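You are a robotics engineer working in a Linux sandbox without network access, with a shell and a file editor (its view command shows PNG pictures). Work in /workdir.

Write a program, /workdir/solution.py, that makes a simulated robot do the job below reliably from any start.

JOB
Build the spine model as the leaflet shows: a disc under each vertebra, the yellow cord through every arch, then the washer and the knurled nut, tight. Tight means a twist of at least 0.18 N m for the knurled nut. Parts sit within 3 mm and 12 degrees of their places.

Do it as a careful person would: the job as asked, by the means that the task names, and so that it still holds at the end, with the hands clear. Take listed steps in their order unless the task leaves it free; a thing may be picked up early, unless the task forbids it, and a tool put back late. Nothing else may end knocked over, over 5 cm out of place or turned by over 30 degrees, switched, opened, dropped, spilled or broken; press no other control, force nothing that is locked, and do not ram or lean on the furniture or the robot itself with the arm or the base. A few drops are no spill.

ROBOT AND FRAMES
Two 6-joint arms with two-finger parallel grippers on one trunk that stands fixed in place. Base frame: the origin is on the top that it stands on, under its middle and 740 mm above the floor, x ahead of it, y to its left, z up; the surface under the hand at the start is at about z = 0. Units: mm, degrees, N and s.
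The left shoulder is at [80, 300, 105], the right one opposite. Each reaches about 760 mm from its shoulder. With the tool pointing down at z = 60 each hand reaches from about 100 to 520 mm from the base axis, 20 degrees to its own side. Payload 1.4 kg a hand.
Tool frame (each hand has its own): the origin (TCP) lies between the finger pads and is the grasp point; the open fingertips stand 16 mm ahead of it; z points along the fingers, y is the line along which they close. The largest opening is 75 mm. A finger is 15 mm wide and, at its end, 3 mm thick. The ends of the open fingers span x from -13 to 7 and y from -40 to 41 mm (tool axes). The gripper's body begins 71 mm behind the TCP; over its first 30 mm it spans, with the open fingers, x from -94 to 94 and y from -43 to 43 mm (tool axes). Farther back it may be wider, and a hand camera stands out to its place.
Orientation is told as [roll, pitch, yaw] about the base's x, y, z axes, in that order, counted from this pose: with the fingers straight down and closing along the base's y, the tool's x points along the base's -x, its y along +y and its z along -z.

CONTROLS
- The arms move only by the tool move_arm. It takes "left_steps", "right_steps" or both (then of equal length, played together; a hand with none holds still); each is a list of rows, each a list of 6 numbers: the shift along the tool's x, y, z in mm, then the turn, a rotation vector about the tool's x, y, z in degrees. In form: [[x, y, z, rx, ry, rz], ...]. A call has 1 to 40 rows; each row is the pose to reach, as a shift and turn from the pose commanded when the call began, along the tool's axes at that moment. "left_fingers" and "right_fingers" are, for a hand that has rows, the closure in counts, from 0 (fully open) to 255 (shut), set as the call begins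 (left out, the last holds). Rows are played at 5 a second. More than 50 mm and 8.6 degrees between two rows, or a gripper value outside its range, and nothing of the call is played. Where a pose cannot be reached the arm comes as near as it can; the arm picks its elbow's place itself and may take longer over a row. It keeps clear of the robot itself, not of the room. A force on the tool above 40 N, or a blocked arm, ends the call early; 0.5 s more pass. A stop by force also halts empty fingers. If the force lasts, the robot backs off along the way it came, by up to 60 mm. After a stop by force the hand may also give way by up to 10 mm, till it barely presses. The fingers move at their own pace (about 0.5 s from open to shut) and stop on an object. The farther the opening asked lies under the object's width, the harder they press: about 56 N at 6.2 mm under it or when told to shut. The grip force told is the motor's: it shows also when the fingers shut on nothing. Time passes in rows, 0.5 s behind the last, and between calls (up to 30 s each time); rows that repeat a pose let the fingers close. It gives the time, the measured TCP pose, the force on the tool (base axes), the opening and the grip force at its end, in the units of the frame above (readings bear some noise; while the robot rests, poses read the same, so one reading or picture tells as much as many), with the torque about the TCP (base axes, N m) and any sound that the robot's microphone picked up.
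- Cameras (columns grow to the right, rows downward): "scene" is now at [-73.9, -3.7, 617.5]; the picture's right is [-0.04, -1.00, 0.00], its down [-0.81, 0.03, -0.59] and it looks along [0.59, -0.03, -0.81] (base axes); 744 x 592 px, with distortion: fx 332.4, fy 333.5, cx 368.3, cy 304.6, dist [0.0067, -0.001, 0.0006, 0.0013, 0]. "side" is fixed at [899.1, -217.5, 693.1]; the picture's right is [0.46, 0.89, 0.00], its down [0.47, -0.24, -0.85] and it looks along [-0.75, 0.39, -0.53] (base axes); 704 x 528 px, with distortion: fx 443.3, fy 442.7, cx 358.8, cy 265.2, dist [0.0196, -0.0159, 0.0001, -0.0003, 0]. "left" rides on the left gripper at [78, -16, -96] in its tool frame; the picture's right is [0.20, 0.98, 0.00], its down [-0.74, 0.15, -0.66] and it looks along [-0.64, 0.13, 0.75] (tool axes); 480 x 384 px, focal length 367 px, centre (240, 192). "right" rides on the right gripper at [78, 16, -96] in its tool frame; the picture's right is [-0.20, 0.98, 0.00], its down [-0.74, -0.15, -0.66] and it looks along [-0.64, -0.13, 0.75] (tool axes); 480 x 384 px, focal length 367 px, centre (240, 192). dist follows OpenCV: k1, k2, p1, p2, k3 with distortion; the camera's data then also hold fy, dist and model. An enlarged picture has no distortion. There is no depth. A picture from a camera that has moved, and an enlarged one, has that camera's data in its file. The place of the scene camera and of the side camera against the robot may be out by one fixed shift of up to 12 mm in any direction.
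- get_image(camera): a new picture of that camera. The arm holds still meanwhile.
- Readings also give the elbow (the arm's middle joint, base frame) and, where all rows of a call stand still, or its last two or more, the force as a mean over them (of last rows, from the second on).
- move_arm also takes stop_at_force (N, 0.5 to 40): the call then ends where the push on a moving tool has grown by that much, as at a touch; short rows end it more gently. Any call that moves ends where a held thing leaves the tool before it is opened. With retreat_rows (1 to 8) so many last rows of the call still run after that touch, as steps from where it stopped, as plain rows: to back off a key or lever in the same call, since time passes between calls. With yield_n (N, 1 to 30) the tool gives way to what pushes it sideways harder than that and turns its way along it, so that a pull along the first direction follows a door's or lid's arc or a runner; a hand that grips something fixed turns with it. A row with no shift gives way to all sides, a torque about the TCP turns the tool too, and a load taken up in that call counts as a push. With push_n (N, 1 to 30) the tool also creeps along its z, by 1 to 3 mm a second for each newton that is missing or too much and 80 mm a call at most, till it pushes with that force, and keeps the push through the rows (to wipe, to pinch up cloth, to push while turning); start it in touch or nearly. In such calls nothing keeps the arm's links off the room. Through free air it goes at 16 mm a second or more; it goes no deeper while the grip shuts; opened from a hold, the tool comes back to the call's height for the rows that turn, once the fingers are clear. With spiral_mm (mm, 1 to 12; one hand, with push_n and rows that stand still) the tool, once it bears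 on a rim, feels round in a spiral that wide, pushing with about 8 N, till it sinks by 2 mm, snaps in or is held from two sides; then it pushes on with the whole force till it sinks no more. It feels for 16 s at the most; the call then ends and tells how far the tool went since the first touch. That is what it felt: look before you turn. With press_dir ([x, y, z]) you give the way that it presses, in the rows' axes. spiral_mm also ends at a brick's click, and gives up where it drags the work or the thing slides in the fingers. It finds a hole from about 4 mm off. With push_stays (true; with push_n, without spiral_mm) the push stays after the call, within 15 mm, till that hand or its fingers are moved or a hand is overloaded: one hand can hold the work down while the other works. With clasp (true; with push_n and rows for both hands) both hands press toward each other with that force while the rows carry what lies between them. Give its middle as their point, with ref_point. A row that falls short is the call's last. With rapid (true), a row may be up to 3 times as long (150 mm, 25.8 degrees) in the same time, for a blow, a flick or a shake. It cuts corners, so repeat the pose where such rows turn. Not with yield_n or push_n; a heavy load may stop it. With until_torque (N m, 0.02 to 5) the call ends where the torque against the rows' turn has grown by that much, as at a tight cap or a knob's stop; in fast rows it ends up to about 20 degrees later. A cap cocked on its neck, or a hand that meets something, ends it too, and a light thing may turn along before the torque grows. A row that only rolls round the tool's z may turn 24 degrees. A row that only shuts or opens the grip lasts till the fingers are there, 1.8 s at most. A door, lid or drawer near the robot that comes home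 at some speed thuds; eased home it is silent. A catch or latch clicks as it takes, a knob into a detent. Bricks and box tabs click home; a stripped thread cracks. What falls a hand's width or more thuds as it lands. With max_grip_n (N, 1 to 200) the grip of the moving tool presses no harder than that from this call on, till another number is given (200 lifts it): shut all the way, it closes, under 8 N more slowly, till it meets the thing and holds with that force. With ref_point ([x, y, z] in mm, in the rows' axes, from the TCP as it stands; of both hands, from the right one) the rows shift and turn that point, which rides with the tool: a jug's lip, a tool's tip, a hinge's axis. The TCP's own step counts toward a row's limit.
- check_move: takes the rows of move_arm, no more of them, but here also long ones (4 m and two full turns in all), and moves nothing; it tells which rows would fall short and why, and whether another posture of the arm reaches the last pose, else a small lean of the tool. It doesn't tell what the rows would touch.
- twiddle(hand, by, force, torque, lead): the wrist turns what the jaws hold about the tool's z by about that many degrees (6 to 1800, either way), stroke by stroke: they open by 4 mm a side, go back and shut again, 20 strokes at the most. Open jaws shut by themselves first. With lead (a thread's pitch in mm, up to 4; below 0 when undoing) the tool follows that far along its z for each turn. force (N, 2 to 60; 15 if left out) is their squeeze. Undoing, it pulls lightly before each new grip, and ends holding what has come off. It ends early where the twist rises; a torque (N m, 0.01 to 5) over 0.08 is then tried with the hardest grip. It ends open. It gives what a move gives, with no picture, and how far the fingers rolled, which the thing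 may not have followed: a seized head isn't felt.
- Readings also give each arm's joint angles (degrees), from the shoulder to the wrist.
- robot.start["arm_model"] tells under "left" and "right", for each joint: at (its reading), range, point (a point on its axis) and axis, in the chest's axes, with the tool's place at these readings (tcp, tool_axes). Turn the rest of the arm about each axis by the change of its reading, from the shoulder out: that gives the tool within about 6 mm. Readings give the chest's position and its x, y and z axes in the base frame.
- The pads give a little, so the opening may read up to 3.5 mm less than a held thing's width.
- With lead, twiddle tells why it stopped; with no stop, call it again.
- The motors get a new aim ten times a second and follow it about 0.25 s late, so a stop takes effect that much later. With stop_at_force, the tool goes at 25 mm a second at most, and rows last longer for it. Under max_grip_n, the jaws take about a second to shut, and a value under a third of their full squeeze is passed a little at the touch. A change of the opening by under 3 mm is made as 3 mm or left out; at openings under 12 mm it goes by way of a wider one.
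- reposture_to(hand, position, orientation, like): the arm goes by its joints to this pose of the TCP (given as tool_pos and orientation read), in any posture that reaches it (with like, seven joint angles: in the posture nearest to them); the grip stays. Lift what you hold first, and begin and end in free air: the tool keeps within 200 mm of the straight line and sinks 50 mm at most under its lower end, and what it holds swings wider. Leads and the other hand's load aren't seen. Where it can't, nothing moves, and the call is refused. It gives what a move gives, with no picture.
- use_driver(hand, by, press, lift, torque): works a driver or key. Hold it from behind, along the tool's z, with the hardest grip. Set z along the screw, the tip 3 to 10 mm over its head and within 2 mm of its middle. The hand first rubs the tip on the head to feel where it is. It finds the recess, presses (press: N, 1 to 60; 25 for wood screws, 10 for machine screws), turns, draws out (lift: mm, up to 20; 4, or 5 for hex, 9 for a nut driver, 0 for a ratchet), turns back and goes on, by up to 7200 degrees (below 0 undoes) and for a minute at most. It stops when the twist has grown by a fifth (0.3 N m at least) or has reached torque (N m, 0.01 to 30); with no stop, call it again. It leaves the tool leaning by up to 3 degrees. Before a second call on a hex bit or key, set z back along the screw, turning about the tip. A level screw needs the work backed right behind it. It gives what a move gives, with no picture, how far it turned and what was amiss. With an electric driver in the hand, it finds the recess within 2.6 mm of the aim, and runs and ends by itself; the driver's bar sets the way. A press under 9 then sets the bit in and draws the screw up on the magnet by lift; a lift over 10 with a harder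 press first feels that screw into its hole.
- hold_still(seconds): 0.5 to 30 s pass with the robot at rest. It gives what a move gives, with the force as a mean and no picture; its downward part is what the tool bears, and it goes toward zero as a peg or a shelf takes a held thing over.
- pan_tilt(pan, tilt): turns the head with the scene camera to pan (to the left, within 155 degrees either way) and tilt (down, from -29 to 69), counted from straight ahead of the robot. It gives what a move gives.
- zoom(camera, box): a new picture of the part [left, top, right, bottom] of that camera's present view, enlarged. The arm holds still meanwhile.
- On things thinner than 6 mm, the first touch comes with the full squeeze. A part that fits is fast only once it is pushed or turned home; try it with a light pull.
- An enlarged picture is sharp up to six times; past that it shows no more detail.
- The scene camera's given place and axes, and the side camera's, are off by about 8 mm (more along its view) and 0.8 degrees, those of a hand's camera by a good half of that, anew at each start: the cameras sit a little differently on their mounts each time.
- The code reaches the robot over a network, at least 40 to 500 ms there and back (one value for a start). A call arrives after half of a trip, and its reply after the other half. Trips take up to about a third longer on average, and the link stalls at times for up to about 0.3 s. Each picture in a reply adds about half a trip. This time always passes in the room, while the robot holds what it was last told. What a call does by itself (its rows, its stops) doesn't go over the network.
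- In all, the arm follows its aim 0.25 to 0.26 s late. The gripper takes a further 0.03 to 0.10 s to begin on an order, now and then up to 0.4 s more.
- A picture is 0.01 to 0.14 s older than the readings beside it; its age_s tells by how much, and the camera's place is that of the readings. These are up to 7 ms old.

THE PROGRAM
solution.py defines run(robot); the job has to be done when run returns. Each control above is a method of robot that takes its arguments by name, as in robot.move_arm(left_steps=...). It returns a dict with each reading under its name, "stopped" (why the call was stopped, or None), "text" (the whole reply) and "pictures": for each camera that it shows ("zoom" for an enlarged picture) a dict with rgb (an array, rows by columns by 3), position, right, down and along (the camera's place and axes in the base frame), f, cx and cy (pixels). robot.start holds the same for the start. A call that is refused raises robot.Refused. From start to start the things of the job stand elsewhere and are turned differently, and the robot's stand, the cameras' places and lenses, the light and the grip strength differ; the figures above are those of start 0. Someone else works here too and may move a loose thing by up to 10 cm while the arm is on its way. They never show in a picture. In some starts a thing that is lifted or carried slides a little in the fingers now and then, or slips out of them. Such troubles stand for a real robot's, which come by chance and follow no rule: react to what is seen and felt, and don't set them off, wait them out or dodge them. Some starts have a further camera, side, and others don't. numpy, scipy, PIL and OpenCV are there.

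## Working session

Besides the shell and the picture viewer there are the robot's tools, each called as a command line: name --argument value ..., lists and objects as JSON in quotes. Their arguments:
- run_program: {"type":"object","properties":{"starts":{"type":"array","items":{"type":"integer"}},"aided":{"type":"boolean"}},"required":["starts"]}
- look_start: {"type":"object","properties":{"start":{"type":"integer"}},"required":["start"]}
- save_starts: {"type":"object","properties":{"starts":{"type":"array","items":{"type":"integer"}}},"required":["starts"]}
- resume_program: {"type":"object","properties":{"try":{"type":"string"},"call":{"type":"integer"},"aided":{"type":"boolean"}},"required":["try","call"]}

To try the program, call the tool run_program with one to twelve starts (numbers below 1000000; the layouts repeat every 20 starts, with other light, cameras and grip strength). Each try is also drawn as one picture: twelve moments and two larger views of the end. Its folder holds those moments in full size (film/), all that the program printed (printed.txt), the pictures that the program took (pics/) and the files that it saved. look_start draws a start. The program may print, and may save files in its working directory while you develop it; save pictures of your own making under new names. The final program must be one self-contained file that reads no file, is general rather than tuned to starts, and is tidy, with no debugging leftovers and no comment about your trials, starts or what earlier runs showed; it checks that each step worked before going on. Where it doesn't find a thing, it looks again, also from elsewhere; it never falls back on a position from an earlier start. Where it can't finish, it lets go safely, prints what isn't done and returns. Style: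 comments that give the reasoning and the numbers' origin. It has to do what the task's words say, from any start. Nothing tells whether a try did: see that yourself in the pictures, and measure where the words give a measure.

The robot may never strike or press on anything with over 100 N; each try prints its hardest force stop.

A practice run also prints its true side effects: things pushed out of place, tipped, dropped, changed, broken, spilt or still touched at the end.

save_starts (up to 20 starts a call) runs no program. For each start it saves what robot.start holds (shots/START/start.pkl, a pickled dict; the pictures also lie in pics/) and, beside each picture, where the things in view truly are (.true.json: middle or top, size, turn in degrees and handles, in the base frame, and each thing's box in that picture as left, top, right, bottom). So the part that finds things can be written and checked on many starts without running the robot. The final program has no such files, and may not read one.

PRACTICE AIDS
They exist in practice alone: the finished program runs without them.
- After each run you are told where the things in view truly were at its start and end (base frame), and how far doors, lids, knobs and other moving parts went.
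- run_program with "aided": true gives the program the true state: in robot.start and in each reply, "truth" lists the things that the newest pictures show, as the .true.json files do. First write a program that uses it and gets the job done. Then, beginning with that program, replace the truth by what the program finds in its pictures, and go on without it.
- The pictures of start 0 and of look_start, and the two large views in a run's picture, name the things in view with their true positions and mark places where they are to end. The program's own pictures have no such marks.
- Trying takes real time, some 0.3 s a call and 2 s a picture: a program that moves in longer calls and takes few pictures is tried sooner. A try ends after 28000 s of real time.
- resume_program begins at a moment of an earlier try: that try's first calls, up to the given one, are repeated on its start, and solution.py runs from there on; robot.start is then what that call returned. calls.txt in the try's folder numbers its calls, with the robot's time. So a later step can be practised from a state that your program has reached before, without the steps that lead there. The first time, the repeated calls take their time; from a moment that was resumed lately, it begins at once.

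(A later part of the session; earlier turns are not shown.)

run_program --starts '[30,109,110,56,36,76,25]'

```text
start 30: the program ran to its end; ended at 475 s after 309 calls; force stops 0; side effects: none; picture: runs/044_start30/film.png
truly, at the start (base frame, mm): spine stand middle [330.0, -18.0, 129.0], turned -93.0 degrees; spinal disc middle [291.0, 115.0, 14.0], turned -76.0 degrees; purple vertebra middle [427.0, -234.0, 22.0], turned -83.0 degrees; spinal disc middle [393.0, 222.0, 14.0], turned -131.0 degrees; blue vertebra middle [412.0, 98.0, 22.0], turned -103.0 degrees; spinal disc middle [488.0, 207.0, 14.0], turned -158.0 degrees; green vertebra middle [272.0, -154.0, 22.0], turned -88.0 degrees; spinal disc middle [252.0, -250.0, 14.0], turned -161.0 degrees; orange vertebra middle [259.0, 249.0, 24.0], turned 173.0 degrees; spinal disc middle [328.0, -286.0, 14.0], turned -70.0 degrees; red vertebra middle [383.0, -146.0, 22.0], turned -99.0 degrees; thick washer middle [554.0, 217.0, 2.0], turned 56.0 degrees; knurled nut middle [487.0, -77.0, 18.0], turned -70.0 degrees; muscle stimulator middle [302.0, -382.0, 59.0], turned -3.0 degrees; suction unit middle [562.0, -397.0, 59.0], turned -3.0 degrees; electrotherapy board middle [427.0, -479.0, 5.0], turned -3.0 degrees
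truly, at the end (base frame, mm): spine stand middle [330.0, -18.0, 129.0], turned -93.0 degrees; spinal disc middle [291.0, 115.0, 14.0], turned -76.0 degrees; purple vertebra middle [427.0, -234.0, 22.0], turned -83.0 degrees; spinal disc middle [393.0, 222.0, 14.0], turned -131.0 degrees; blue vertebra middle [412.0, 98.0, 22.0], turned -103.0 degrees; spinal disc middle [488.0, 207.0, 14.0], turned -158.0 degrees; green vertebra middle [272.0, -154.0, 22.0], turned -88.0 degrees; spinal disc middle [252.0, -250.0, 14.0], turned -161.0 degrees; orange vertebra middle [259.0, 249.0, 24.0], turned 173.0 degrees; spinal disc middle [328.0, -286.0, 14.0], turned -70.0 degrees; red vertebra middle [383.0, -146.0, 22.0], turned -99.0 degrees; thick washer middle [541.0, 227.0, 2.0], turned 39.0 degrees; knurled nut middle [487.0, -77.0, 18.0], turned -70.0 degrees; green plug middle [199.0, -464.0, 17.0], turned 87.0 degrees; muscle stimulator middle [302.0, -382.0, 59.0], turned -3.0 degrees; yellow plug middle [197.0, -495.0, 17.0], turned 87.0 degrees
Done: all parts are on the rod, and the nut took a twist of 0.00 N m.

start 109: the program ran to its end; ended at 420 s after 258 calls; force stops 0; side effects: none; picture: runs/044_start109/film.png
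truly, at the start (base frame, mm): spine stand middle [317.0, -2.0, 129.0], turned -86.0 degrees; spinal disc middle [261.0, 96.0, 14.0], turned 180.0 degrees; purple vertebra middle [441.0, -204.0, 22.0], turned -76.0 degrees; spinal disc middle [345.0, 269.0, 14.0], turned 85.0 degrees; blue vertebra middle [383.0, 123.0, 22.0], turned -96.0 degrees; spinal disc middle [544.0, 287.0, 4.0], turned 119.0 degrees; green vertebra middle [277.0, -145.0, 22.0], turned -81.0 degrees; spinal disc middle [242.0, -243.0, 14.0], turned -86.0 degrees; orange vertebra middle [254.0, 265.0, 22.0], turned 1.0 degrees; spinal disc middle [316.0, -251.0, 14.0], turned -103.0 degrees; red vertebra middle [386.0, -122.0, 22.0], turned -92.0 degrees; thick washer middle [445.0, 82.0, 12.0], turned -86.0 degrees; knurled nut middle [453.0, 21.0, 18.0], turned -61.0 degrees; muscle stimulator middle [337.0, -365.0, 59.0], turned 3.0 degrees; electrotherapy board middle [472.0, -448.0, 5.0], turned 3.0 degrees; blue shorts middle [509.0, 450.0, 33.0], its own corners (two of the hem, then the upper outer ends) [[561.0, 444.0, 1.0], [548.0, 563.0, 1.0], [439.0, 570.0, 5.0], [421.0, 420.0, 3.0]], the middle of its top edge [487.0, 528.0, 1.0], 19% lying open
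truly, at the end (base frame, mm): spine stand middle [317.0, -2.0, 129.0], turned -86.0 degrees; spinal disc middle [261.0, 96.0, 14.0], turned 180.0 degrees; purple vertebra middle [441.0, -204.0, 22.0], turned -76.0 degrees; spinal disc middle [345.0, 269.0, 14.0], turned 85.0 degrees; blue vertebra middle [383.0, 123.0, 22.0], turned -96.0 degrees; spinal disc middle [544.0, 287.0, 4.0], turned 119.0 degrees; green vertebra middle [277.0, -145.0, 22.0], turned -81.0 degrees; spinal disc middle [242.0, -243.0, 14.0], turned -86.0 degrees; orange vertebra middle [254.0, 265.0, 22.0], turned 1.0 degrees; spinal disc middle [316.0, -251.0, 14.0], turned -103.0 degrees; red vertebra middle [386.0, -122.0, 22.0], turned -92.0 degrees; thick washer middle [445.0, 85.0, 12.0], turned -90.0 degrees; knurled nut middle [453.0, 21.0, 18.0], turned -61.0 degrees; red plug middle [248.0, -551.0, 17.0], turned 94.0 degrees; blue plug middle [250.0, -582.0, 17.0], turned 95.0 degrees; muscle stimulator middle [337.0, -365.0, 59.0], turned 3.0 degrees
Done: all parts are on the rod, and the nut took a twist of 0.00 N m.

start 110: the program ran to its end; ended at 441 s after 292 calls; force stops 0; side effects: none; picture: runs/044_start110/film.png
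truly, at the start (base frame, mm): spine stand middle [330.0, -18.0, 129.0], turned -93.0 degrees; spinal disc middle [291.0, 115.0, 14.0], turned -76.0 degrees; purple vertebra middle [427.0, -234.0, 22.0], turned -83.0 degrees; spinal disc middle [393.0, 222.0, 14.0], turned -131.0 degrees; blue vertebra middle [412.0, 98.0, 22.0], turned -103.0 degrees; spinal disc middle [488.0, 207.0, 14.0], turned -158.0 degrees; green vertebra middle [272.0, -154.0, 22.0], turned -88.0 degrees; spinal disc middle [252.0, -250.0, 14.0], turned -161.0 degrees; orange vertebra middle [259.0, 249.0, 24.0], turned 173.0 degrees; spinal disc middle [328.0, -286.0, 14.0], turned -70.0 degrees; red vertebra middle [383.0, -146.0, 22.0], turned -99.0 degrees; thick washer middle [554.0, 217.0, 2.0], turned 56.0 degrees; knurled nut middle [487.0, -77.0, 18.0], turned -70.0 degrees; muscle stimulator middle [302.0, -382.0, 59.0], turned -3.0 degrees; suction unit middle [562.0, -397.0, 59.0], turned -3.0 degrees; electrotherapy board middle [427.0, -479.0, 5.0], turned -3.0 degrees
truly, at the end (base frame, mm): spine stand middle [330.0, -18.0, 129.0], turned -93.0 degrees; spinal disc middle [291.0, 115.0, 14.0], turned -76.0 degrees; purple vertebra middle [427.0, -234.0, 22.0], turned -83.0 degrees; spinal disc middle [393.0, 222.0, 14.0], turned -131.0 degrees; blue vertebra middle [412.0, 98.0, 22.0], turned -103.0 degrees; spinal disc middle [488.0, 207.0, 14.0], turned -158.0 degrees; green vertebra middle [272.0, -154.0, 22.0], turned -88.0 degrees; spinal disc middle [252.0, -250.0, 14.0], turned -161.0 degrees; orange vertebra middle [259.0, 249.0, 24.0], turned 173.0 degrees; spinal disc middle [328.0, -286.0, 14.0], turned -70.0 degrees; red vertebra middle [383.0, -146.0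, 22.0], turned -99.0 degrees; thick washer middle [557.0, 214.0, 2.0], turned 81.0 degrees; knurled nut middle [487.0, -77.0, 18.0], turned -70.0 degrees; green plug middle [199.0, -464.0, 17.0], turned 87.0 degrees; yellow plug middle [197.0, -495.0, 17.0], turned 87.0 degrees; muscle stimulator middle [302.0, -382.0, 59.0], turned -3.0 degrees
Done: all parts are on the rod, and the nut took a twist of 0.00 N m.

start 56: the program ran to its end; ended at 527 s after 301 calls; force stops 0; side effects: none; picture: runs/044_start56/film.png
truly, at the start (base frame, mm): spine stand middle [353.0, -27.0, 129.0], turned -94.0 degrees; spinal disc middle [283.0, 90.0, 14.0], turned 156.0 degrees; purple vertebra middle [448.0, -244.0, 22.0], turned -84.0 degrees; spinal disc middle [416.0, 195.0, 14.0], turned -94.0 degrees; blue vertebra middle [435.0, 88.0, 22.0], turned -104.0 degrees; spinal disc middle [499.0, 198.0, 14.0], turned -160.0 degrees; green vertebra middle [293.0, -163.0, 22.0], turned -89.0 degrees; spinal disc middle [270.0, -283.0, 14.0], turned 177.0 degrees; orange vertebra middle [317.0, 185.0, 22.0], turned -102.0 degrees; spinal disc middle [335.0, -258.0, 14.0], turned -94.0 degrees; red vertebra middle [404.0, -155.0, 22.0], turned -100.0 degrees; thick washer middle [582.0, 203.0, 2.0], turned -99.0 degrees; knurled nut middle [477.0, -68.0, 18.0], turned 76.0 degrees; muscle stimulator middle [318.0, -375.0, 59.0], turned -4.0 degrees; green lead middle [441.0, -473.0, 13.0]; suction unit middle [577.0, -395.0, 59.0], turned -4.0 degrees
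truly, at the end (base frame, mm): spine stand middle [353.0, -27.0, 129.0], turned -94.0 degrees; spinal disc middle [283.0, 90.0, 14.0], turned 156.0 degrees; purple vertebra middle [448.0, -244.0, 22.0], turned -84.0 degrees; spinal disc middle [416.0, 195.0, 14.0], turned -94.0 degrees; blue vertebra middle [435.0, 88.0, 22.0], turned -104.0 degrees; spinal disc middle [499.0, 198.0, 14.0], turned -160.0 degrees; green vertebra middle [293.0, -163.0, 22.0], turned -89.0 degrees; spinal disc middle [270.0, -283.0, 14.0], turned 177.0 degrees; orange vertebra middle [317.0, 185.0, 22.0], turned -102.0 degrees; spinal disc middle [335.0, -258.0, 14.0], turned -94.0 degrees; red vertebra middle [404.0, -155.0, 22.0], turned -100.0 degrees; thick washer middle [581.0, 202.0, 2.0], turned -112.0 degrees; knurled nut middle [477.0, -68.0, 18.0], turned 76.0 degrees; yellow plug middle [210.0, -486.0, 17.0], turned 86.0 degrees; black plug middle [208.0, -517.0, 17.0], turned 89.0 degrees; green plug middle [213.0, -455.0, 17.0], turned 86.0 degrees
Done: all parts are on the rod, and the nut took a twist of 0.00 N m.

start 36: the program ran to its end; ended at 537 s after 302 calls; force stops 0; side effects: none; picture: runs/044_start36/film.png
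truly, at the start (base frame, mm): spine stand middle [353.0, -27.0, 129.0], turned -94.0 degrees; spinal disc middle [283.0, 90.0, 14.0], turned 156.0 degrees; purple vertebra middle [448.0, -244.0, 22.0], turned -84.0 degrees; spinal disc middle [416.0, 195.0, 14.0], turned -94.0 degrees; blue vertebra middle [435.0, 88.0, 22.0], turned -104.0 degrees; spinal disc middle [499.0, 198.0, 14.0], turned -160.0 degrees; green vertebra middle [293.0, -163.0, 22.0], turned -89.0 degrees; spinal disc middle [270.0, -283.0, 14.0], turned 177.0 degrees; orange vertebra middle [317.0, 185.0, 22.0], turned -102.0 degrees; spinal disc middle [335.0, -258.0, 14.0], turned -94.0 degrees; red vertebra middle [404.0, -155.0, 22.0], turned -100.0 degrees; thick washer middle [582.0, 203.0, 2.0], turned -99.0 degrees; knurled nut middle [477.0, -68.0, 18.0], turned 76.0 degrees; muscle stimulator middle [318.0, -375.0, 59.0], turned -4.0 degrees; suction unit middle [577.0, -395.0, 59.0], turned -4.0 degrees; electrotherapy board middle [441.0, -475.0, 5.0], turned -4.0 degrees
truly, at the end (base frame, mm): spine stand middle [353.0, -27.0, 129.0], turned -94.0 degrees; spinal disc middle [283.0, 90.0, 14.0], turned 156.0 degrees; purple vertebra middle [448.0, -244.0, 22.0], turned -84.0 degrees; spinal disc middle [416.0, 195.0, 14.0], turned -94.0 degrees; blue vertebra middle [435.0, 88.0, 22.0], turned -104.0 degrees; spinal disc middle [499.0, 198.0, 14.0], turned -160.0 degrees; green vertebra middle [293.0, -163.0, 22.0], turned -89.0 degrees; spinal disc middle [270.0, -283.0, 14.0], turned 177.0 degrees; orange vertebra middle [317.0, 185.0, 22.0], turned -102.0 degrees; spinal disc middle [335.0, -258.0, 14.0], turned -94.0 degrees; red vertebra middle [404.0, -155.0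, 22.0], turned -100.0 degrees; thick washer middle [576.0, 204.0, 2.0], turned -118.0 degrees; knurled nut middle [477.0, -68.0, 18.0], turned 76.0 degrees; yellow plug middle [210.0, -486.0, 17.0], turned 86.0 degrees; black plug middle [208.0, -517.0, 17.0], turned 89.0 degrees; red plug middle [206.0, -548.0, 17.0], turned 86.0 degrees
Done: all parts are on the rod, and the nut took a twist of 0.00 N m.

start 76: the program ran to its end; ended at 440 s after 292 calls; force stops 0; side effects: none; picture: runs/044_start76/film.png
truly, at the start (base frame, mm): spine stand middle [353.0, -27.0, 129.0], turned -94.0 degrees; spinal disc middle [283.0, 90.0, 14.0], turned 156.0 degrees; purple vertebra middle [448.0, -244.0, 22.0], turned -84.0 degrees; spinal disc middle [416.0, 195.0, 14.0], turned -94.0 degrees; blue vertebra middle [435.0, 88.0, 22.0], turned -104.0 degrees; spinal disc middle [499.0, 198.0, 14.0], turned -160.0 degrees; green vertebra middle [293.0, -163.0, 22.0], turned -89.0 degrees; spinal disc middle [270.0, -283.0, 14.0], turned 177.0 degrees; orange vertebra middle [317.0, 185.0, 22.0], turned -102.0 degrees; spinal disc middle [335.0, -258.0, 14.0], turned -94.0 degrees; red vertebra middle [404.0, -155.0, 22.0], turned -100.0 degrees; thick washer middle [582.0, 203.0, 2.0], turned -99.0 degrees; knurled nut middle [477.0, -68.0, 18.0], turned 76.0 degrees; muscle stimulator middle [318.0, -375.0, 59.0], turned -4.0 degrees; green lead middle [441.0, -473.0, 13.0]; suction unit middle [577.0, -395.0, 59.0], turned -4.0 degrees
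truly, at the end (base frame, mm): spine stand middle [353.0, -27.0, 129.0], turned -94.0 degrees; spinal disc middle [283.0, 90.0, 14.0], turned 156.0 degrees; purple vertebra middle [448.0, -244.0, 22.0], turned -84.0 degrees; spinal disc middle [416.0, 195.0, 14.0], turned -94.0 degrees; blue vertebra middle [435.0, 88.0, 22.0], turned -104.0 degrees; spinal disc middle [499.0, 198.0, 14.0], turned -160.0 degrees; green vertebra middle [293.0, -163.0, 22.0], turned -89.0 degrees; spinal disc middle [270.0, -283.0, 14.0], turned 177.0 degrees; orange vertebra middle [317.0, 185.0, 22.0], turned -102.0 degrees; spinal disc middle [335.0, -258.0, 14.0], turned -94.0 degrees; red vertebra middle [404.0, -155.0, 22.0], turned -100.0 degrees; thick washer middle [581.0, 205.0, 2.0], turned -110.0 degrees; knurled nut middle [477.0, -68.0, 18.0], turned 76.0 degrees; yellow plug middle [210.0, -486.0, 17.0], turned 86.0 degrees; black plug middle [208.0, -517.0, 17.0], turned 89.0 degrees; green plug middle [213.0, -455.0, 17.0], turned 86.0 degrees
Done: all parts are on the rod, and the nut took a twist of 0.00 N m.

start 25: the program ran to its end; ended at 644 s after 367 calls; force stops 0; side effects: none; picture: runs/044_start25/film.png
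truly, at the start (base frame, mm): spine stand middle [279.0, 3.0, 129.0], turned -90.0 degrees; spinal disc middle [222.0, 123.0, 14.0], turned -90.0 degrees; purple vertebra middle [398.0, -231.0, 22.0], turned 80.0 degrees; spinal disc middle [327.0, 228.0, 14.0], turned -90.0 degrees; blue vertebra middle [353.0, 124.0, 22.0], turned -100.0 degrees; spinal disc middle [396.0, 254.0, 14.0], turned -44.0 degrees; green vertebra middle [229.0, -136.0, 22.0], turned -85.0 degrees; spinal disc middle [210.0, -238.0, 14.0], turned -106.0 degrees; orange vertebra middle [228.0, 212.0, 22.0], turned -98.0 degrees; spinal disc middle [277.0, -229.0, 14.0], turned -90.0 degrees; red vertebra middle [339.0, -121.0, 22.0], turned -96.0 degrees; thick washer middle [412.0, 78.0, 12.0], turned -90.0 degrees; knurled nut middle [439.0, -109.0, 18.0], turned -96.0 degrees; muscle stimulator middle [289.0, -390.0, 59.0], turned 1.0 degrees; blue shorts middle [491.0, 418.0, 33.0], its own corners (two of the hem, then the upper outer ends) [[542.0, 410.0, 1.0], [534.0, 530.0, 1.0], [425.0, 541.0, 5.0], [402.0, 391.0, 3.0]], the middle of its top edge [472.0, 496.0, 1.0], 19% lying open; suction unit middle [549.0, -386.0, 59.0], turned 1.0 degrees
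truly, at the end (base frame, mm): spine stand middle [279.0, 3.0, 129.0], turned -90.0 degrees; spinal disc middle [222.0, 123.0, 14.0], turned -90.0 degrees; purple vertebra middle [398.0, -231.0, 22.0], turned 80.0 degrees; spinal disc middle [327.0, 228.0, 14.0], turned -90.0 degrees; blue vertebra middle [353.0, 124.0, 22.0], turned -100.0 degrees; spinal disc middle [396.0, 254.0, 14.0], turned -44.0 degrees; green vertebra middle [229.0, -136.0, 22.0], turned -85.0 degrees; spinal disc middle [210.0, -238.0, 14.0], turned -106.0 degrees; orange vertebra middle [228.0, 212.0, 22.0], turned -98.0 degrees; spinal disc middle [277.0, -229.0, 14.0], turned -90.0 degrees; red vertebra middle [339.0, -121.0, 22.0], turned -96.0 degrees; thick washer middle [411.0, 78.0, 12.0], turned -172.0 degrees; knurled nut middle [439.0, -109.0, 18.0], turned -96.0 degrees; green plug middle [192.0, -480.0, 17.0], turned 91.0 degrees; muscle stimulator middle [289.0, -390.0, 59.0], turned 1.0 degrees; green lead middle [420.0, -476.0, 13.0]
Setback: the left arm stopped: stopped in row 6 (left hand): the held thing left the tool; the commanded pose is now the measured one.
Setback: the washer is not where it was.
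Setback: the fingers did not close on the washer.
Done: all parts are on the rod, and the nut took a twist of 0.00 N m.
```

```bash
cd /workdir && ls && cp -r src src_044 && wc -l src/*.py && cat x_full.py && cat build.py
```

```text
build.py
cal1.py
cal2.py
calx.py
dev.py
ds.py
e1.py
e2.py
e3.py
e4.py
e5.py
e6.py
ed.py
geo.py
geo2.py
harness.py
kin.py
kintest.py
kt
mc.py
mcr
mont.py
mounts.pkl
o
offsets.npy
pics
plan_pic.py
py
runs
shots
show.py
sm.py
solution.py
src
src_032
src_033
src_034
src_035
src_036
src_037
start0
t1.py
t10.py
t11.py
t12.py
t13.py
t14.py
t15.py
t16.py
t17.py
t18.py
t19.py
t2.py
t20.py
t21.py
t22.py
t23.py
t24.py
t25.py
t26.py
t27.py
t28.py
t3.py
t4.py
t5.py
t6.py
t7.py
t8.py
t9.py
why.py
x1.py
x2.py
x3.py
x4.py
x5.py
x6.py
x_aided.py
x_drop.py
x_full.py
x_stack.py
x_wash.py
x_wash2.py
x_wash3.py
xa.py
xl.py
xlib.py
    89 src/10_head.py
   255 src/20_arm.py
   130 src/30_parts.py
   124 src/40_space.py
   514 src/50_vision.py
    60 src/60_calibration.py
   284 src/70_bench.py
   209 src/80_hands.py
   314 src/90_job.py
   175 src/92_nut.py
    72 src/95_run.py
  2226 total
MINUTES = 170
"""python3 build.py [dev|final] [experiment.py] [run:call]: join src/*.py into solution.py; lines with log( are dev only"""
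import sys,glob,re,pickle,base64
s=''.join(open(f).read() for f in sorted(glob.glob('/workdir/src/*.py')))
if sys.argv[1]=='final':
    s=''.join(l for l in s.splitlines(True) if not re.match(r'\s*(log|show|checkpoint)\(',l))
    s=s.rstrip()+'\n'
else:
    res=None
    s+='\ndef resume(job): job.build(); job.withdraw()\n'
    for f in sys.argv[2:]:
        if ':' in f:
            run,call=f.split(':'); h=open(f'/workdir/runs/{run}/states.pkl','rb')
            while not res:
                n,blob=pickle.load(h)
                if n==int(call): res=(n,base64.b64encode(blob).decode())
        else: s+='\n'+open(f).read()
    s+=f'\n_RESUME = {res!r}\n'+open('/workdir/show.py').read()+open('/workdir/harness.py').read()
compile(s,'solution.py','exec'); open('/workdir/solution.py','w').write(s); print(len(s.splitlines()),'lines')
```

```bash
cd /workdir && cat src/10_head.py src/20_arm.py src/30_parts.py
```

```text
"""Build the spine model: discs and vertebrae onto the rod, then washer and nut.

Units are mm, degrees, N and N m; poses are 4 x 4 matrices in the base frame.
"""
from contextlib import suppress
from functools import cached_property

import cv2
import numpy as np
from scipy import ndimage
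from scipy.optimize import least_squares
from scipy.spatial import cKDTree
from scipy.spatial.distance import cdist
from scipy.spatial.transform import Rotation

UP = np.array([0.0, 0.0, 1.0])


class Trouble(Exception):
    """A step did not work out; the caller may look again and retry."""


# ---------------------------------------------------------------- geometry

def unit(v):
    return v / np.maximum(np.linalg.norm(v, axis=-1, keepdims=True), 1e-9)


def wrap(angle):
    return (angle + 180.0) % 360.0 - 180.0


def level(azimuth):
    """The horizontal unit vector with this azimuth."""
    a = np.radians(azimuth)
    return np.stack([np.cos(a), np.sin(a), 0 * a], axis=-1)


def bearing(v):
    return np.degrees(np.arctan2(v[1], v[0]))


def rigid(shift=(0, 0, 0), turn=(0, 0, 0)):
    """The pose with this shift and rotation vector."""
    pose = np.eye(4)
    pose[:3, :3] = Rotation.from_rotvec(turn, degrees=True).as_matrix()
    pose[:3, 3] = shift
    return pose


def turn_of(pose):
    return Rotation.from_matrix(pose[..., :3, :3]).as_rotvec(degrees=True)


def apply(pose, points):
    return np.asarray(points, float) @ pose[:3, :3].T + pose[:3, 3]


def moved(pose, shift):
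    return rigid(shift) @ pose


def turned(pose, turn, centre):
    """The pose after a turn about a point, both given in the base frame."""
    return rigid(centre, turn) @ rigid(-np.asarray(centre)) @ pose


def tool_pose(position, roll_pitch_yaw):
    pose = rigid(position)
    pose[:3, :3] = Rotation.from_euler('xyz', roll_pitch_yaw, degrees=True).as_matrix() * [-1, 1, -1]
    return pose


def hand_pose(position, tilt, azimuth):
    """Jaws closing level; the fingers lean from straight down toward the azimuth."""
    return tool_pose(position, [0, -tilt, azimuth])


def heading(pose):
    """The azimuth of a hand's pose."""
    return wrap(bearing(pose[:3, 1]) - 90)


def between(start, end, count):
    """Poses on the straight way from start to end, both included."""
    turn = turn_of(end @ np.linalg.inv(start))
    shift = end[:3, 3] - start[:3, 3]
    return np.array([moved(turned(start, s * turn, start[:3, 3]), s * shift)
                     for s in np.linspace(0, 1, count)])


# -------------------------------------------------------------------- arms

JOINTS = [0, 1, 3, 4, 5, 6]     # the third of the seven listed joints is a dummy
# Friction leaves a motor this far behind its aim, and a link is a further PLAY behind
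# its motor (degrees; measured by reversing each joint and watching with the hand camera).
LAG = np.array([0.2, 0.4, 0.4, 0.7, 0.5, 0.4])
PLAY = np.array([0.15, 0.0, 0.0, 0.05, 0.13, 0.1])
# N m for each radian that a motor is kept from its aim (from the force read while pressing).
STIFFNESS = np.array([80.0, 80.0, 80.0, 10.0, 10.0, 10.0])


class Link:
    """The connection to the robot; it keeps the newest readings."""

    def __init__(self, robot):
        self.robot = robot
        self.reply = robot.start

    def call(self, control, **arguments):
        try:
            reply = getattr(self.robot, control)(**arguments)
        except self.robot.Refused as refusal:
            raise Trouble(f'{control} was refused: {refusal}') from None
        self.reply = {**self.reply, 'stopped': None, **reply}
        return reply


class Arm:
    """Kinematics and motion of one arm, in true joint angles.

    The true angles differ from the read ones by an offset that the calibration finds.
    Commands lead the wanted angles by the friction lag, so the soft arm keeps to its path.
    """

    def __init__(self, link, name):
        self.link, self.name = link, name
        self.side = 1 if name == 'left' else -1
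        start = link.robot.start
        model = start['arm_model'][name]
        chest = rigid(start['chest position'])
        chest[:3, :3] = np.transpose(start['chest axes'])
        self.home = np.array(model['at'])[JOINTS]
        self.range = np.array(model['range'])[JOINTS]
        self.points = apply(chest, np.array(model['point'])[JOINTS])
        self.axes = unit(np.array(model['axis'])[JOINTS] @ chest[:3, :3].T)
        tool = rigid(model['tcp'])
        tool[:3, :3] = Rotation.from_matrix(np.transpose(model['tool_axes'])).as_matrix()
        self.tool = chest @ tool
        self.twists = np.zeros((6, 4, 4))
        self.twists[:, :3, :3] = np.cross(np.eye(3), self.axes[:, None])
        self.twists[:, :3, 3] = np.cross(self.points, self.axes)
        self.offset = np.zeros(6)       # true minus read angles
        self.bias = np.zeros(6)         # middle of the friction band
        self.lag = LAG.copy()           # half its width
        self.doubt = np.tile(np.diag([0.4, 0.2]) ** 2, (6, 1, 1))       # covariance of these two
        self.lean = np.zeros(6)         # where in that band each command stands, -1 to 1
        self.slack = np.zeros(6)        # how far each link trails its motor
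        self.load = None                # the held part and its pose in the tool frame
        self.grip = None                # the tool's pose in that part's frame as it was planned
        self.read = self.motor_angles()
        self.command, self.aim = None, self.q

    def links(self, q):
        """How each link has moved from the model's posture; q may hold many postures."""
        turn = np.radians(q - self.home)[..., None, None]
        out = np.eye(4) + np.sin(turn) * self.twists + (1 - np.cos(turn)) * (self.twists @ self.twists)
        for j in range(1, 6):
            out[..., j, :, :] = out[..., j - 1, :, :] @ out[..., j, :, :]
        return out

    def fk(self, q):
        return self.links(q)[..., 5, :, :] @ self.tool

    def rates(self, links):
        """The TCP's shift and the tool's turn for a radian of each joint."""
        axes = np.einsum('njab,jb->nja', links[..., :3, :3], self.axes)
        points = np.einsum('njab,jb->nja', links[..., :3, :3], self.points) + links[..., :3, 3]
        return np.cross(axes, (links[:, 5] @ self.tool)[:, None, :3, 3] - points), axes

    def toward(self, q, goal, damping):
        """A damped least-squares step from postures toward poses, and by how much they miss these."""
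        links = self.links(q)
        now = links[:, 5] @ self.tool
        # A radian counts like 200 mm, about the length of the hand.
        miss = np.c_[goal[:, :3, 3] - now[:, :3, 3], 200 * np.radians(turn_of(goal @ np.linalg.inv(now)))]
        shifts, axes = self.rates(links)
        rates = np.concatenate([shifts, 200 * axes], axis=2)
        step = np.linalg.solve(rates @ rates.transpose(0, 2, 1) + damping ** 2 * np.eye(6), rates @ miss[..., None])
        return np.degrees(step[..., 0]), miss

    def ik(self, poses, seed=None):
        """Postures for the poses, and how many degrees each stays inside the joint ranges."""
        goal = np.reshape(poses, (-1, 4, 4))
        q = np.tile(self.home if seed is None else seed, (len(goal), 1))
        if seed is None:
            away = (goal[:, :3, 3] - 150 * goal[:, :3, 2] - self.points[0]).T
            q[:, 0] = bearing(away) * np.sign(self.axes[0, 2])
            q[:, 5] = wrap(bearing(away) - bearing(goal[:, :3, 1].T) + 90) * np.sign(-self.axes[5, 2])
        for _ in range(40):
            step, miss = self.toward(q, goal, 5)
            if np.abs(miss).max() < 0.005:
                break
            q += step * np.minimum(1, 20 / (np.abs(step).max(axis=1, keepdims=True) + 1e-9))
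        room = np.where(np.abs(miss).max(axis=1) < 0.3, self.room(q), -99.0)
        return (q, room) if np.ndim(poses) == 3 else (q[0], room[0])

    def room(self, q):
        """Degrees left to the nearest joint limit, for the true and for the read angles."""
        low = self.range[:, 0] + np.maximum(self.offset, 0)
        high = self.range[:, 1] + np.minimum(self.offset, 0)
        return np.minimum(q - low, high - q).min(axis=-1)

    def reading(self, what):
        return self.link.reply[f'{self.name}_{what}']

    def motor_angles(self):
        """The joints' readings (good to 1 mrad), bettered by that of the tool's pose (good to 0.1 mm)."""
        angles = np.array(self.reading('joint angles'))[JOINTS]
        pose = tool_pose(self.reading('tool_pos'), self.reading('orientation'))
        return angles + self.toward(angles[None], pose[None], 100)[0][0]

    @property
    def q(self):
        return self.read - self.slack + self.offset

    @property
    def pose(self):
        return self.fk(self.q)

    @property
    def width(self):
        return self.reading('width')

    def update(self):
        read = self.motor_angles()
        self.slack = np.clip(self.slack + read - self.read, -PLAY, PLAY)
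        self.read = read

    def resync(self):
        """Make the commanded pose known again, which a cut-short call leaves open."""
        self.update()
        here = self.fk(self.read)
        angles = Rotation.from_matrix(here[:3, :3] * [-1, 1, -1]).as_euler('xyz', degrees=True)
        self.command = self.read.copy()
        try:
            self.link.call('reposture_to', hand=self.name, position=here[:3, 3].tolist(),
                           orientation=angles.tolist(), like=np.insert(self.read, 2, 0).tolist())
        except Trouble:
            # Refused close to the other arm; then the command is still about one lag ahead.
            self.command += self.bias + self.lean * self.lag
        self.update()
        self.lean = np.clip((self.command - self.read - self.bias) / self.lag, -1, 1)
        self.aim = self.q

    def play(self, path, trim=True, **options):
        """Run through the postures, a row each.

        With trim, what is left of the error corrects later commands; it must be off
        whenever the hand may bear on something, or the push would keep growing.
        """
        if self.command is None:
            self.resync()
        commands, before = [], self.q
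        for q in path:
            # A joint that turns back by 0.1 degree has its command cross the whole band.
            self.lean = np.clip(self.lean + (q - self.aim) / 0.05, -1, 1)
            self.aim = q
            commands.append(q - self.offset + self.bias + self.lean * (self.lag + PLAY))
        rows, last = [], self.command
        for command in commands:
            step = np.linalg.inv(self.fk(last)) @ self.fk(command)
            parts = int(max(np.linalg.norm(step[:3, 3]) / 48, np.linalg.norm(turn_of(step)) / 8.2)) + 1
            rows.extend(np.linspace(last, command, parts + 1)[1:])
            last = command
        # A row's turn is told from the call's start, so a call must stay well under 180 degrees.
        while rows:
            steps = np.linalg.inv(self.fk(self.command)) @ self.fk(np.array(rows[:40]))
            turns = turn_of(steps)
            count = np.argmax(np.r_[np.linalg.norm(turns, axis=1) > 150, True])
            steps = np.c_[steps[:, :3, 3], turns][:count]
            reply = self.link.call('move_arm', **{self.name + '_steps': steps.tolist()}, **options)
            self.command, rows = rows[count - 1], rows[count:]
            self.update()
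            why = reply['stopped'] or next((key for key in reply if 'out of reach' in key), None)
            if why:
                self.resync()
                raise Trouble(f'the {self.name} arm stopped: {why}')
        # Bias and lag drift with the posture, by about 0.2 and 0.06 degree over 40 degrees.
        self.doubt += np.diag([0.2, 0.06]) ** 2 * (np.abs(self.q - before).max() + 1) / 40
        if trim:
            self.trim()

    def trim(self):
        """Share the error left on each joint between its bias and its lag (a Kalman step)."""
        weights = np.c_[np.ones(6), self.lean] * (np.abs(self.lean) > 0.99)[:, None]
        spread = np.einsum('jab,jb->ja', self.doubt, weights)
        gain = spread / ((spread * weights).sum(axis=1, keepdims=True) + 0.03 ** 2)
        log('trim', self.name, self.q, self.lean, self.command - self.read, self.aim - self.q)
        change = gain * (self.aim - self.q)[:, None]
        # One odd reading must not spoil a lag; with the elbow nearly straight they are all odd.
        lag = np.clip(self.lag + np.clip(change[:, 1], -0.12, 0.12) * (self.q[2] > 50), 0.03, 1.4)
        self.bias = np.clip(self.bias + (change * weights).sum(axis=1) - self.lean * (lag - self.lag), -2.5, 2.5)
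        self.lag = lag
        self.doubt -= gain[:, :, None] * spread[:, None, :]
        self.aim = self.q

    def follow(self, postures, speed=150.0, **options):
        """Go through the postures at about this many mm/s, easing in and out."""
        way = np.vstack([self.aim, postures])
        poses = self.fk(way)
        steps = np.linalg.inv(poses[:-1]) @ poses[1:]
        # A degree of the hand or of a joint takes as long as 5 or 3.5 mm of travel.
        length = np.max([np.linalg.norm(steps[:, :3, 3], axis=1), 5 * np.linalg.norm(turn_of(steps), axis=1),
                         3.5 * np.abs(np.diff(way, axis=0)).max(axis=1)], axis=0)
        along = np.r_[0, np.cumsum(length + 1e-6)]
        count = int(along[-1] / (0.2 * speed)) + 1
        pace = np.convolve(np.ones(count), [1, 1, 1] if along[-1] > 10 else [1])
        at = along[-1] * np.cumsum(pace) / pace.sum()
        self.play(np.array([np.interp(at, along, joint) for joint in way.T]).T, **options)

    def line(self, goal):
        """Postures along the straight way to a pose."""
        postures, room = self.ik(between(self.fk(self.aim), goal, 9)[1:], self.aim)
        if room.min() < 0.5:
            raise Trouble(f'the {self.name} arm cannot reach along its way')
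        return postures

    def slide(self, goal, speed=80.0, **options):
        self.follow(self.line(goal), speed, **options)

    def pressing(self, postures, force):
        """The aims that bear straight down on what the tool meets in these postures; the joints act as springs."""
        levers = self.rates(self.links(postures))[0][..., 2] / 1000
        return postures - np.degrees(force * levers / STIFFNESS)

    def bear_down(self, force):
        self.follow(self.pressing(self.q[None], force), 25, trim=False)

    def fingers(self, counts, rows=3, **options):
        """Work the fingers while the arm holds its command."""
        if self.command is None:
            self.resync()
        self.link.call('move_arm', **{self.name + '_steps': [[0] * 6] * rows,
                                      self.name + '_fingers': int(counts)}, **options)
        self.update()

    def open_to(self, width):
        self.fingers(counts_for(width))


def counts_for(width):
    """The crank makes the opening a curved function of the counts (read off the gripper)."""
    return int(np.interp(width, [0, 22, 37, 41, 51, 75], [255, 180, 130, 115, 80, 0]))


# ------------------------------------------------------------------ shapes

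# Sizes were measured in enlarged pictures. A part's origin is the bottom of its hole;
# a vertebra's x axis points to its arch. The stand's origin is under the rod, on the
# mat, and its x axis points to the cord.
MAT_TOP, MAT_HALF = 10.0, np.array([150.0, 270.0])
ROD_RADIUS, ROD_TOP, SEAT = 3.0, 238.0, 62.0
THREAD_RADIUS, THREAD_START, PITCH = 2.7, 220.0, 1.0
NUT_RESTS = ROD_TOP - 11        # the nut slides this far down before its thread takes
CORD_RADIUS, CORD_TOP, CORD_BEHIND = 5.0, 216.0, 30.5
CORD_TIP = np.array([CORD_BEHIND, 0, CORD_TOP])
BASE_HALF, BASE_TOP, BASE_BEHIND = 65.0, 12.0, 12.5


class Shape:
    """Upright elliptic drums (half axes, bottom, top), rods (ends, radius) and boxes."""

    def __init__(self, drums=(), rods=(), boxes=()):
        self.drums, self.boxes = drums, [np.array(box, float) for box in boxes]
        self.starts, self.ends, self.radii = (np.array([rod[k] for rod in rods], float) for k in range(3))
        corners = [[s * a, s * b, z] for a, b, *heights in drums for z in heights for s in (-1, 1)]
        corners += [end + s * r for *ends, r in zip(self.starts, self.ends, self.radii)
                    for end in ends for s in (-1, 1)]
        corners += [corner for box in self.boxes for corner in box]
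        self.low, self.high = np.min(corners, axis=0), np.max(corners, axis=0)

    def distance(self, p):
        """Distance of points from the surface, below zero inside."""
        found = []
        for a, b, bottom, top in self.drums:
            radial = np.hypot(p[:, 0], p[:, 1]) * (1 - 1 / (np.hypot(p[:, 0] / a, p[:, 1] / b) + 1e-9))
            found.append(beyond(np.c_[radial, np.maximum(bottom - p[:, 2], p[:, 2] - top)]))
        for low, high in self.boxes:
            found.append(beyond(np.maximum(low - p, p - high)))
        if len(self.radii):
            along = self.ends - self.starts
            apart = p[:, None] - self.starts
            share = np.clip((apart * along).sum(axis=2) / ((along ** 2).sum(axis=1) + 1e-9), 0, 1)
            found.append((np.linalg.norm(apart - share[..., None] * along, axis=2) - self.radii).min(axis=1))
        return np.min(found, axis=0)

    @cached_property
    def balls(self):
        """Balls (centre, radius) that stand for the shape where it is carried or hides something."""
        ring = level(np.arange(0, 360, 22.5))
        out = [[*spot, r] for start, end, r in zip(self.starts, self.ends, self.radii)
               for spot in np.linspace(start, end, int(np.linalg.norm(end - start) / (1.5 * r)) + 2)]
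        for a, b, bottom, top in self.drums:
            r = min(a, (top - bottom) / 2)
            out += [[*(spot * [a - 2, b - 2, 0] + z * UP), 2] for z in (bottom + 2, top - 2) for spot in ring]
            out += [[*(spot * [a - r, b - r, 0] + (top - r) * UP), r] for spot in ring[::2]]
        return np.array(out)


def beyond(gaps):
    return np.linalg.norm(np.maximum(gaps, 0), axis=-1) + np.minimum(gaps.max(axis=-1), 0)


class Kind:
    """A sort of part. Its body is made of convex pieces, each a list of rings (inset, z)."""

    def __init__(self, name, half_axes, pieces, tone, rods=(), hole=3.75, hue=None):
        self.name, self.half_axes, self.pieces = name, np.array(half_axes), pieces
        self.tone, self.hole, self.hue = np.array(tone, np.float32), hole, hue
        self.radius, self.height = half_axes[1], pieces[-1][-1][1]
        self.shape = Shape([(*(self.half_axes - min(rings)[0]), rings[0][1], rings[-1][1]) for rings in pieces], rods)


def hue_tone(hue):
    """Weights of the log colour channels under which this hue stands out."""
    return 0.8 * np.cos(np.radians(2 * hue - np.array([0, 120, 240])))


def vertebra(colour, half_width, wing, hue):
    rods = [((44, 0, 10), (67, 0, 7), 3.3), ((44, 0, 10), (67, 0, 13), 3.3)]
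    for s in (-1, 1):
        joint = (28, 15.7 * s, 14)
        rods += [((12, 14 * s, 14), joint, 3.5), (joint, (44, 0, 10), 5), (joint, (34, wing * s, 16), 3.5),
                 (joint, (39.6, 15.8 * s, 24), 3.9), ((44, 4 * s, 10), (44, 9 * s, 7), 3.5)]
    body = [[(1, 0), (0, 1.5), (2.5, 11.5)], [(2.5, 11.5), (0, 21.5), (1, 23)]]
    return Kind(colour + ' vertebra', (18.3, half_width), body, hue_tone(hue), rods, hue=hue)


DISC = Kind('disc', (20.5, 20.5), [[(1.5, 0), (0.4, 2), (0, 4), (0.4, 6), (1.5, 8)]], (0.6, 0.2, 0.2))
WASHER = Kind('washer', (13, 13), [[(0, 0), (0, 4)]], (0, 0, 0))
NUT = Kind('nut', (13.7, 13.7), [[(5.7, 0), (5.7, 4)], [(1, 4), (0, 5), (0, 14), (1, 15)]], (-0.33,) * 3, hole=3.3)
# From the bottom up, as the leaflet numbers them; the hue is OpenCV's, 0 to 180.
VERTEBRAE = [vertebra('purple', 24.5, 36.3, 138), vertebra('blue', 24.0, 38.3, 109),
             vertebra('green', 23.4, 41.1, 68), vertebra('orange', 22.6, 37.4, 11),
             vertebra('red', 21.7, 32.3, 0)]
ORDER = [kind for bone in VERTEBRAE for kind in (DISC, bone)] + [WASHER, NUT]

ROD = Shape(rods=[((0, 0, SEAT), (0, 0, ROD_TOP - 1), ROD_RADIUS)])
CORD = Shape(rods=[((CORD_BEHIND, 0, SEAT - 15), (CORD_BEHIND, 0, CORD_TOP - CORD_RADIUS), CORD_RADIUS)])
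PEDESTAL = Shape(drums=[(24, 28, 0, SEAT)], rods=[((8, -33, 43), (8, 33, 43), 13)],
                 boxes=[[(BASE_BEHIND - BASE_HALF, -BASE_HALF, 0), (BASE_BEHIND + BASE_HALF, BASE_HALF, BASE_TOP)]])

# What stands round the job. The leaflet (A3, on two fins) and the equipment have their origins at
# the foot of the side that faces the mat; the cloth is in the mat's frame, the post in the robot's.
LEAFLET_LEAN = 30.0
LEAFLET = Shape(boxes=[[(-2, -210, 0), (6, 210, 305)], [(0, -160, 0), (130, 160, 230)]])
EQUIPMENT = Shape(boxes=[[(-170, -400, -10), (420, -5, 100)]])
CLOTH = Shape(rods=[((175, 380, -10), (225, 380, -10), 75), ((160, 430, -10), (240, 430, -10), 85)])
POST = Shape(rods=[((0, 0, 0), (0, 0, 50), 55), ((0, 0, 50), (-60, 0, 600), 40)])


class Part:
    def __init__(self, kind, pose):
        self.kind, self.pose = kind, pose

    @property
    def place(self):
        return self.pose[:3, 3]

    @property
    def top(self):
        return apply(self.pose, self.kind.height * UP)

    def with_top(self, top):
        return Part(self.kind, moved(self.pose, top - self.top))

    @property
    def yaw(self):
        return bearing(self.pose[:3, 0])

    @property
    def slope(self):
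        return np.degrees(np.arccos(min(1, self.pose[2, 2])))
```

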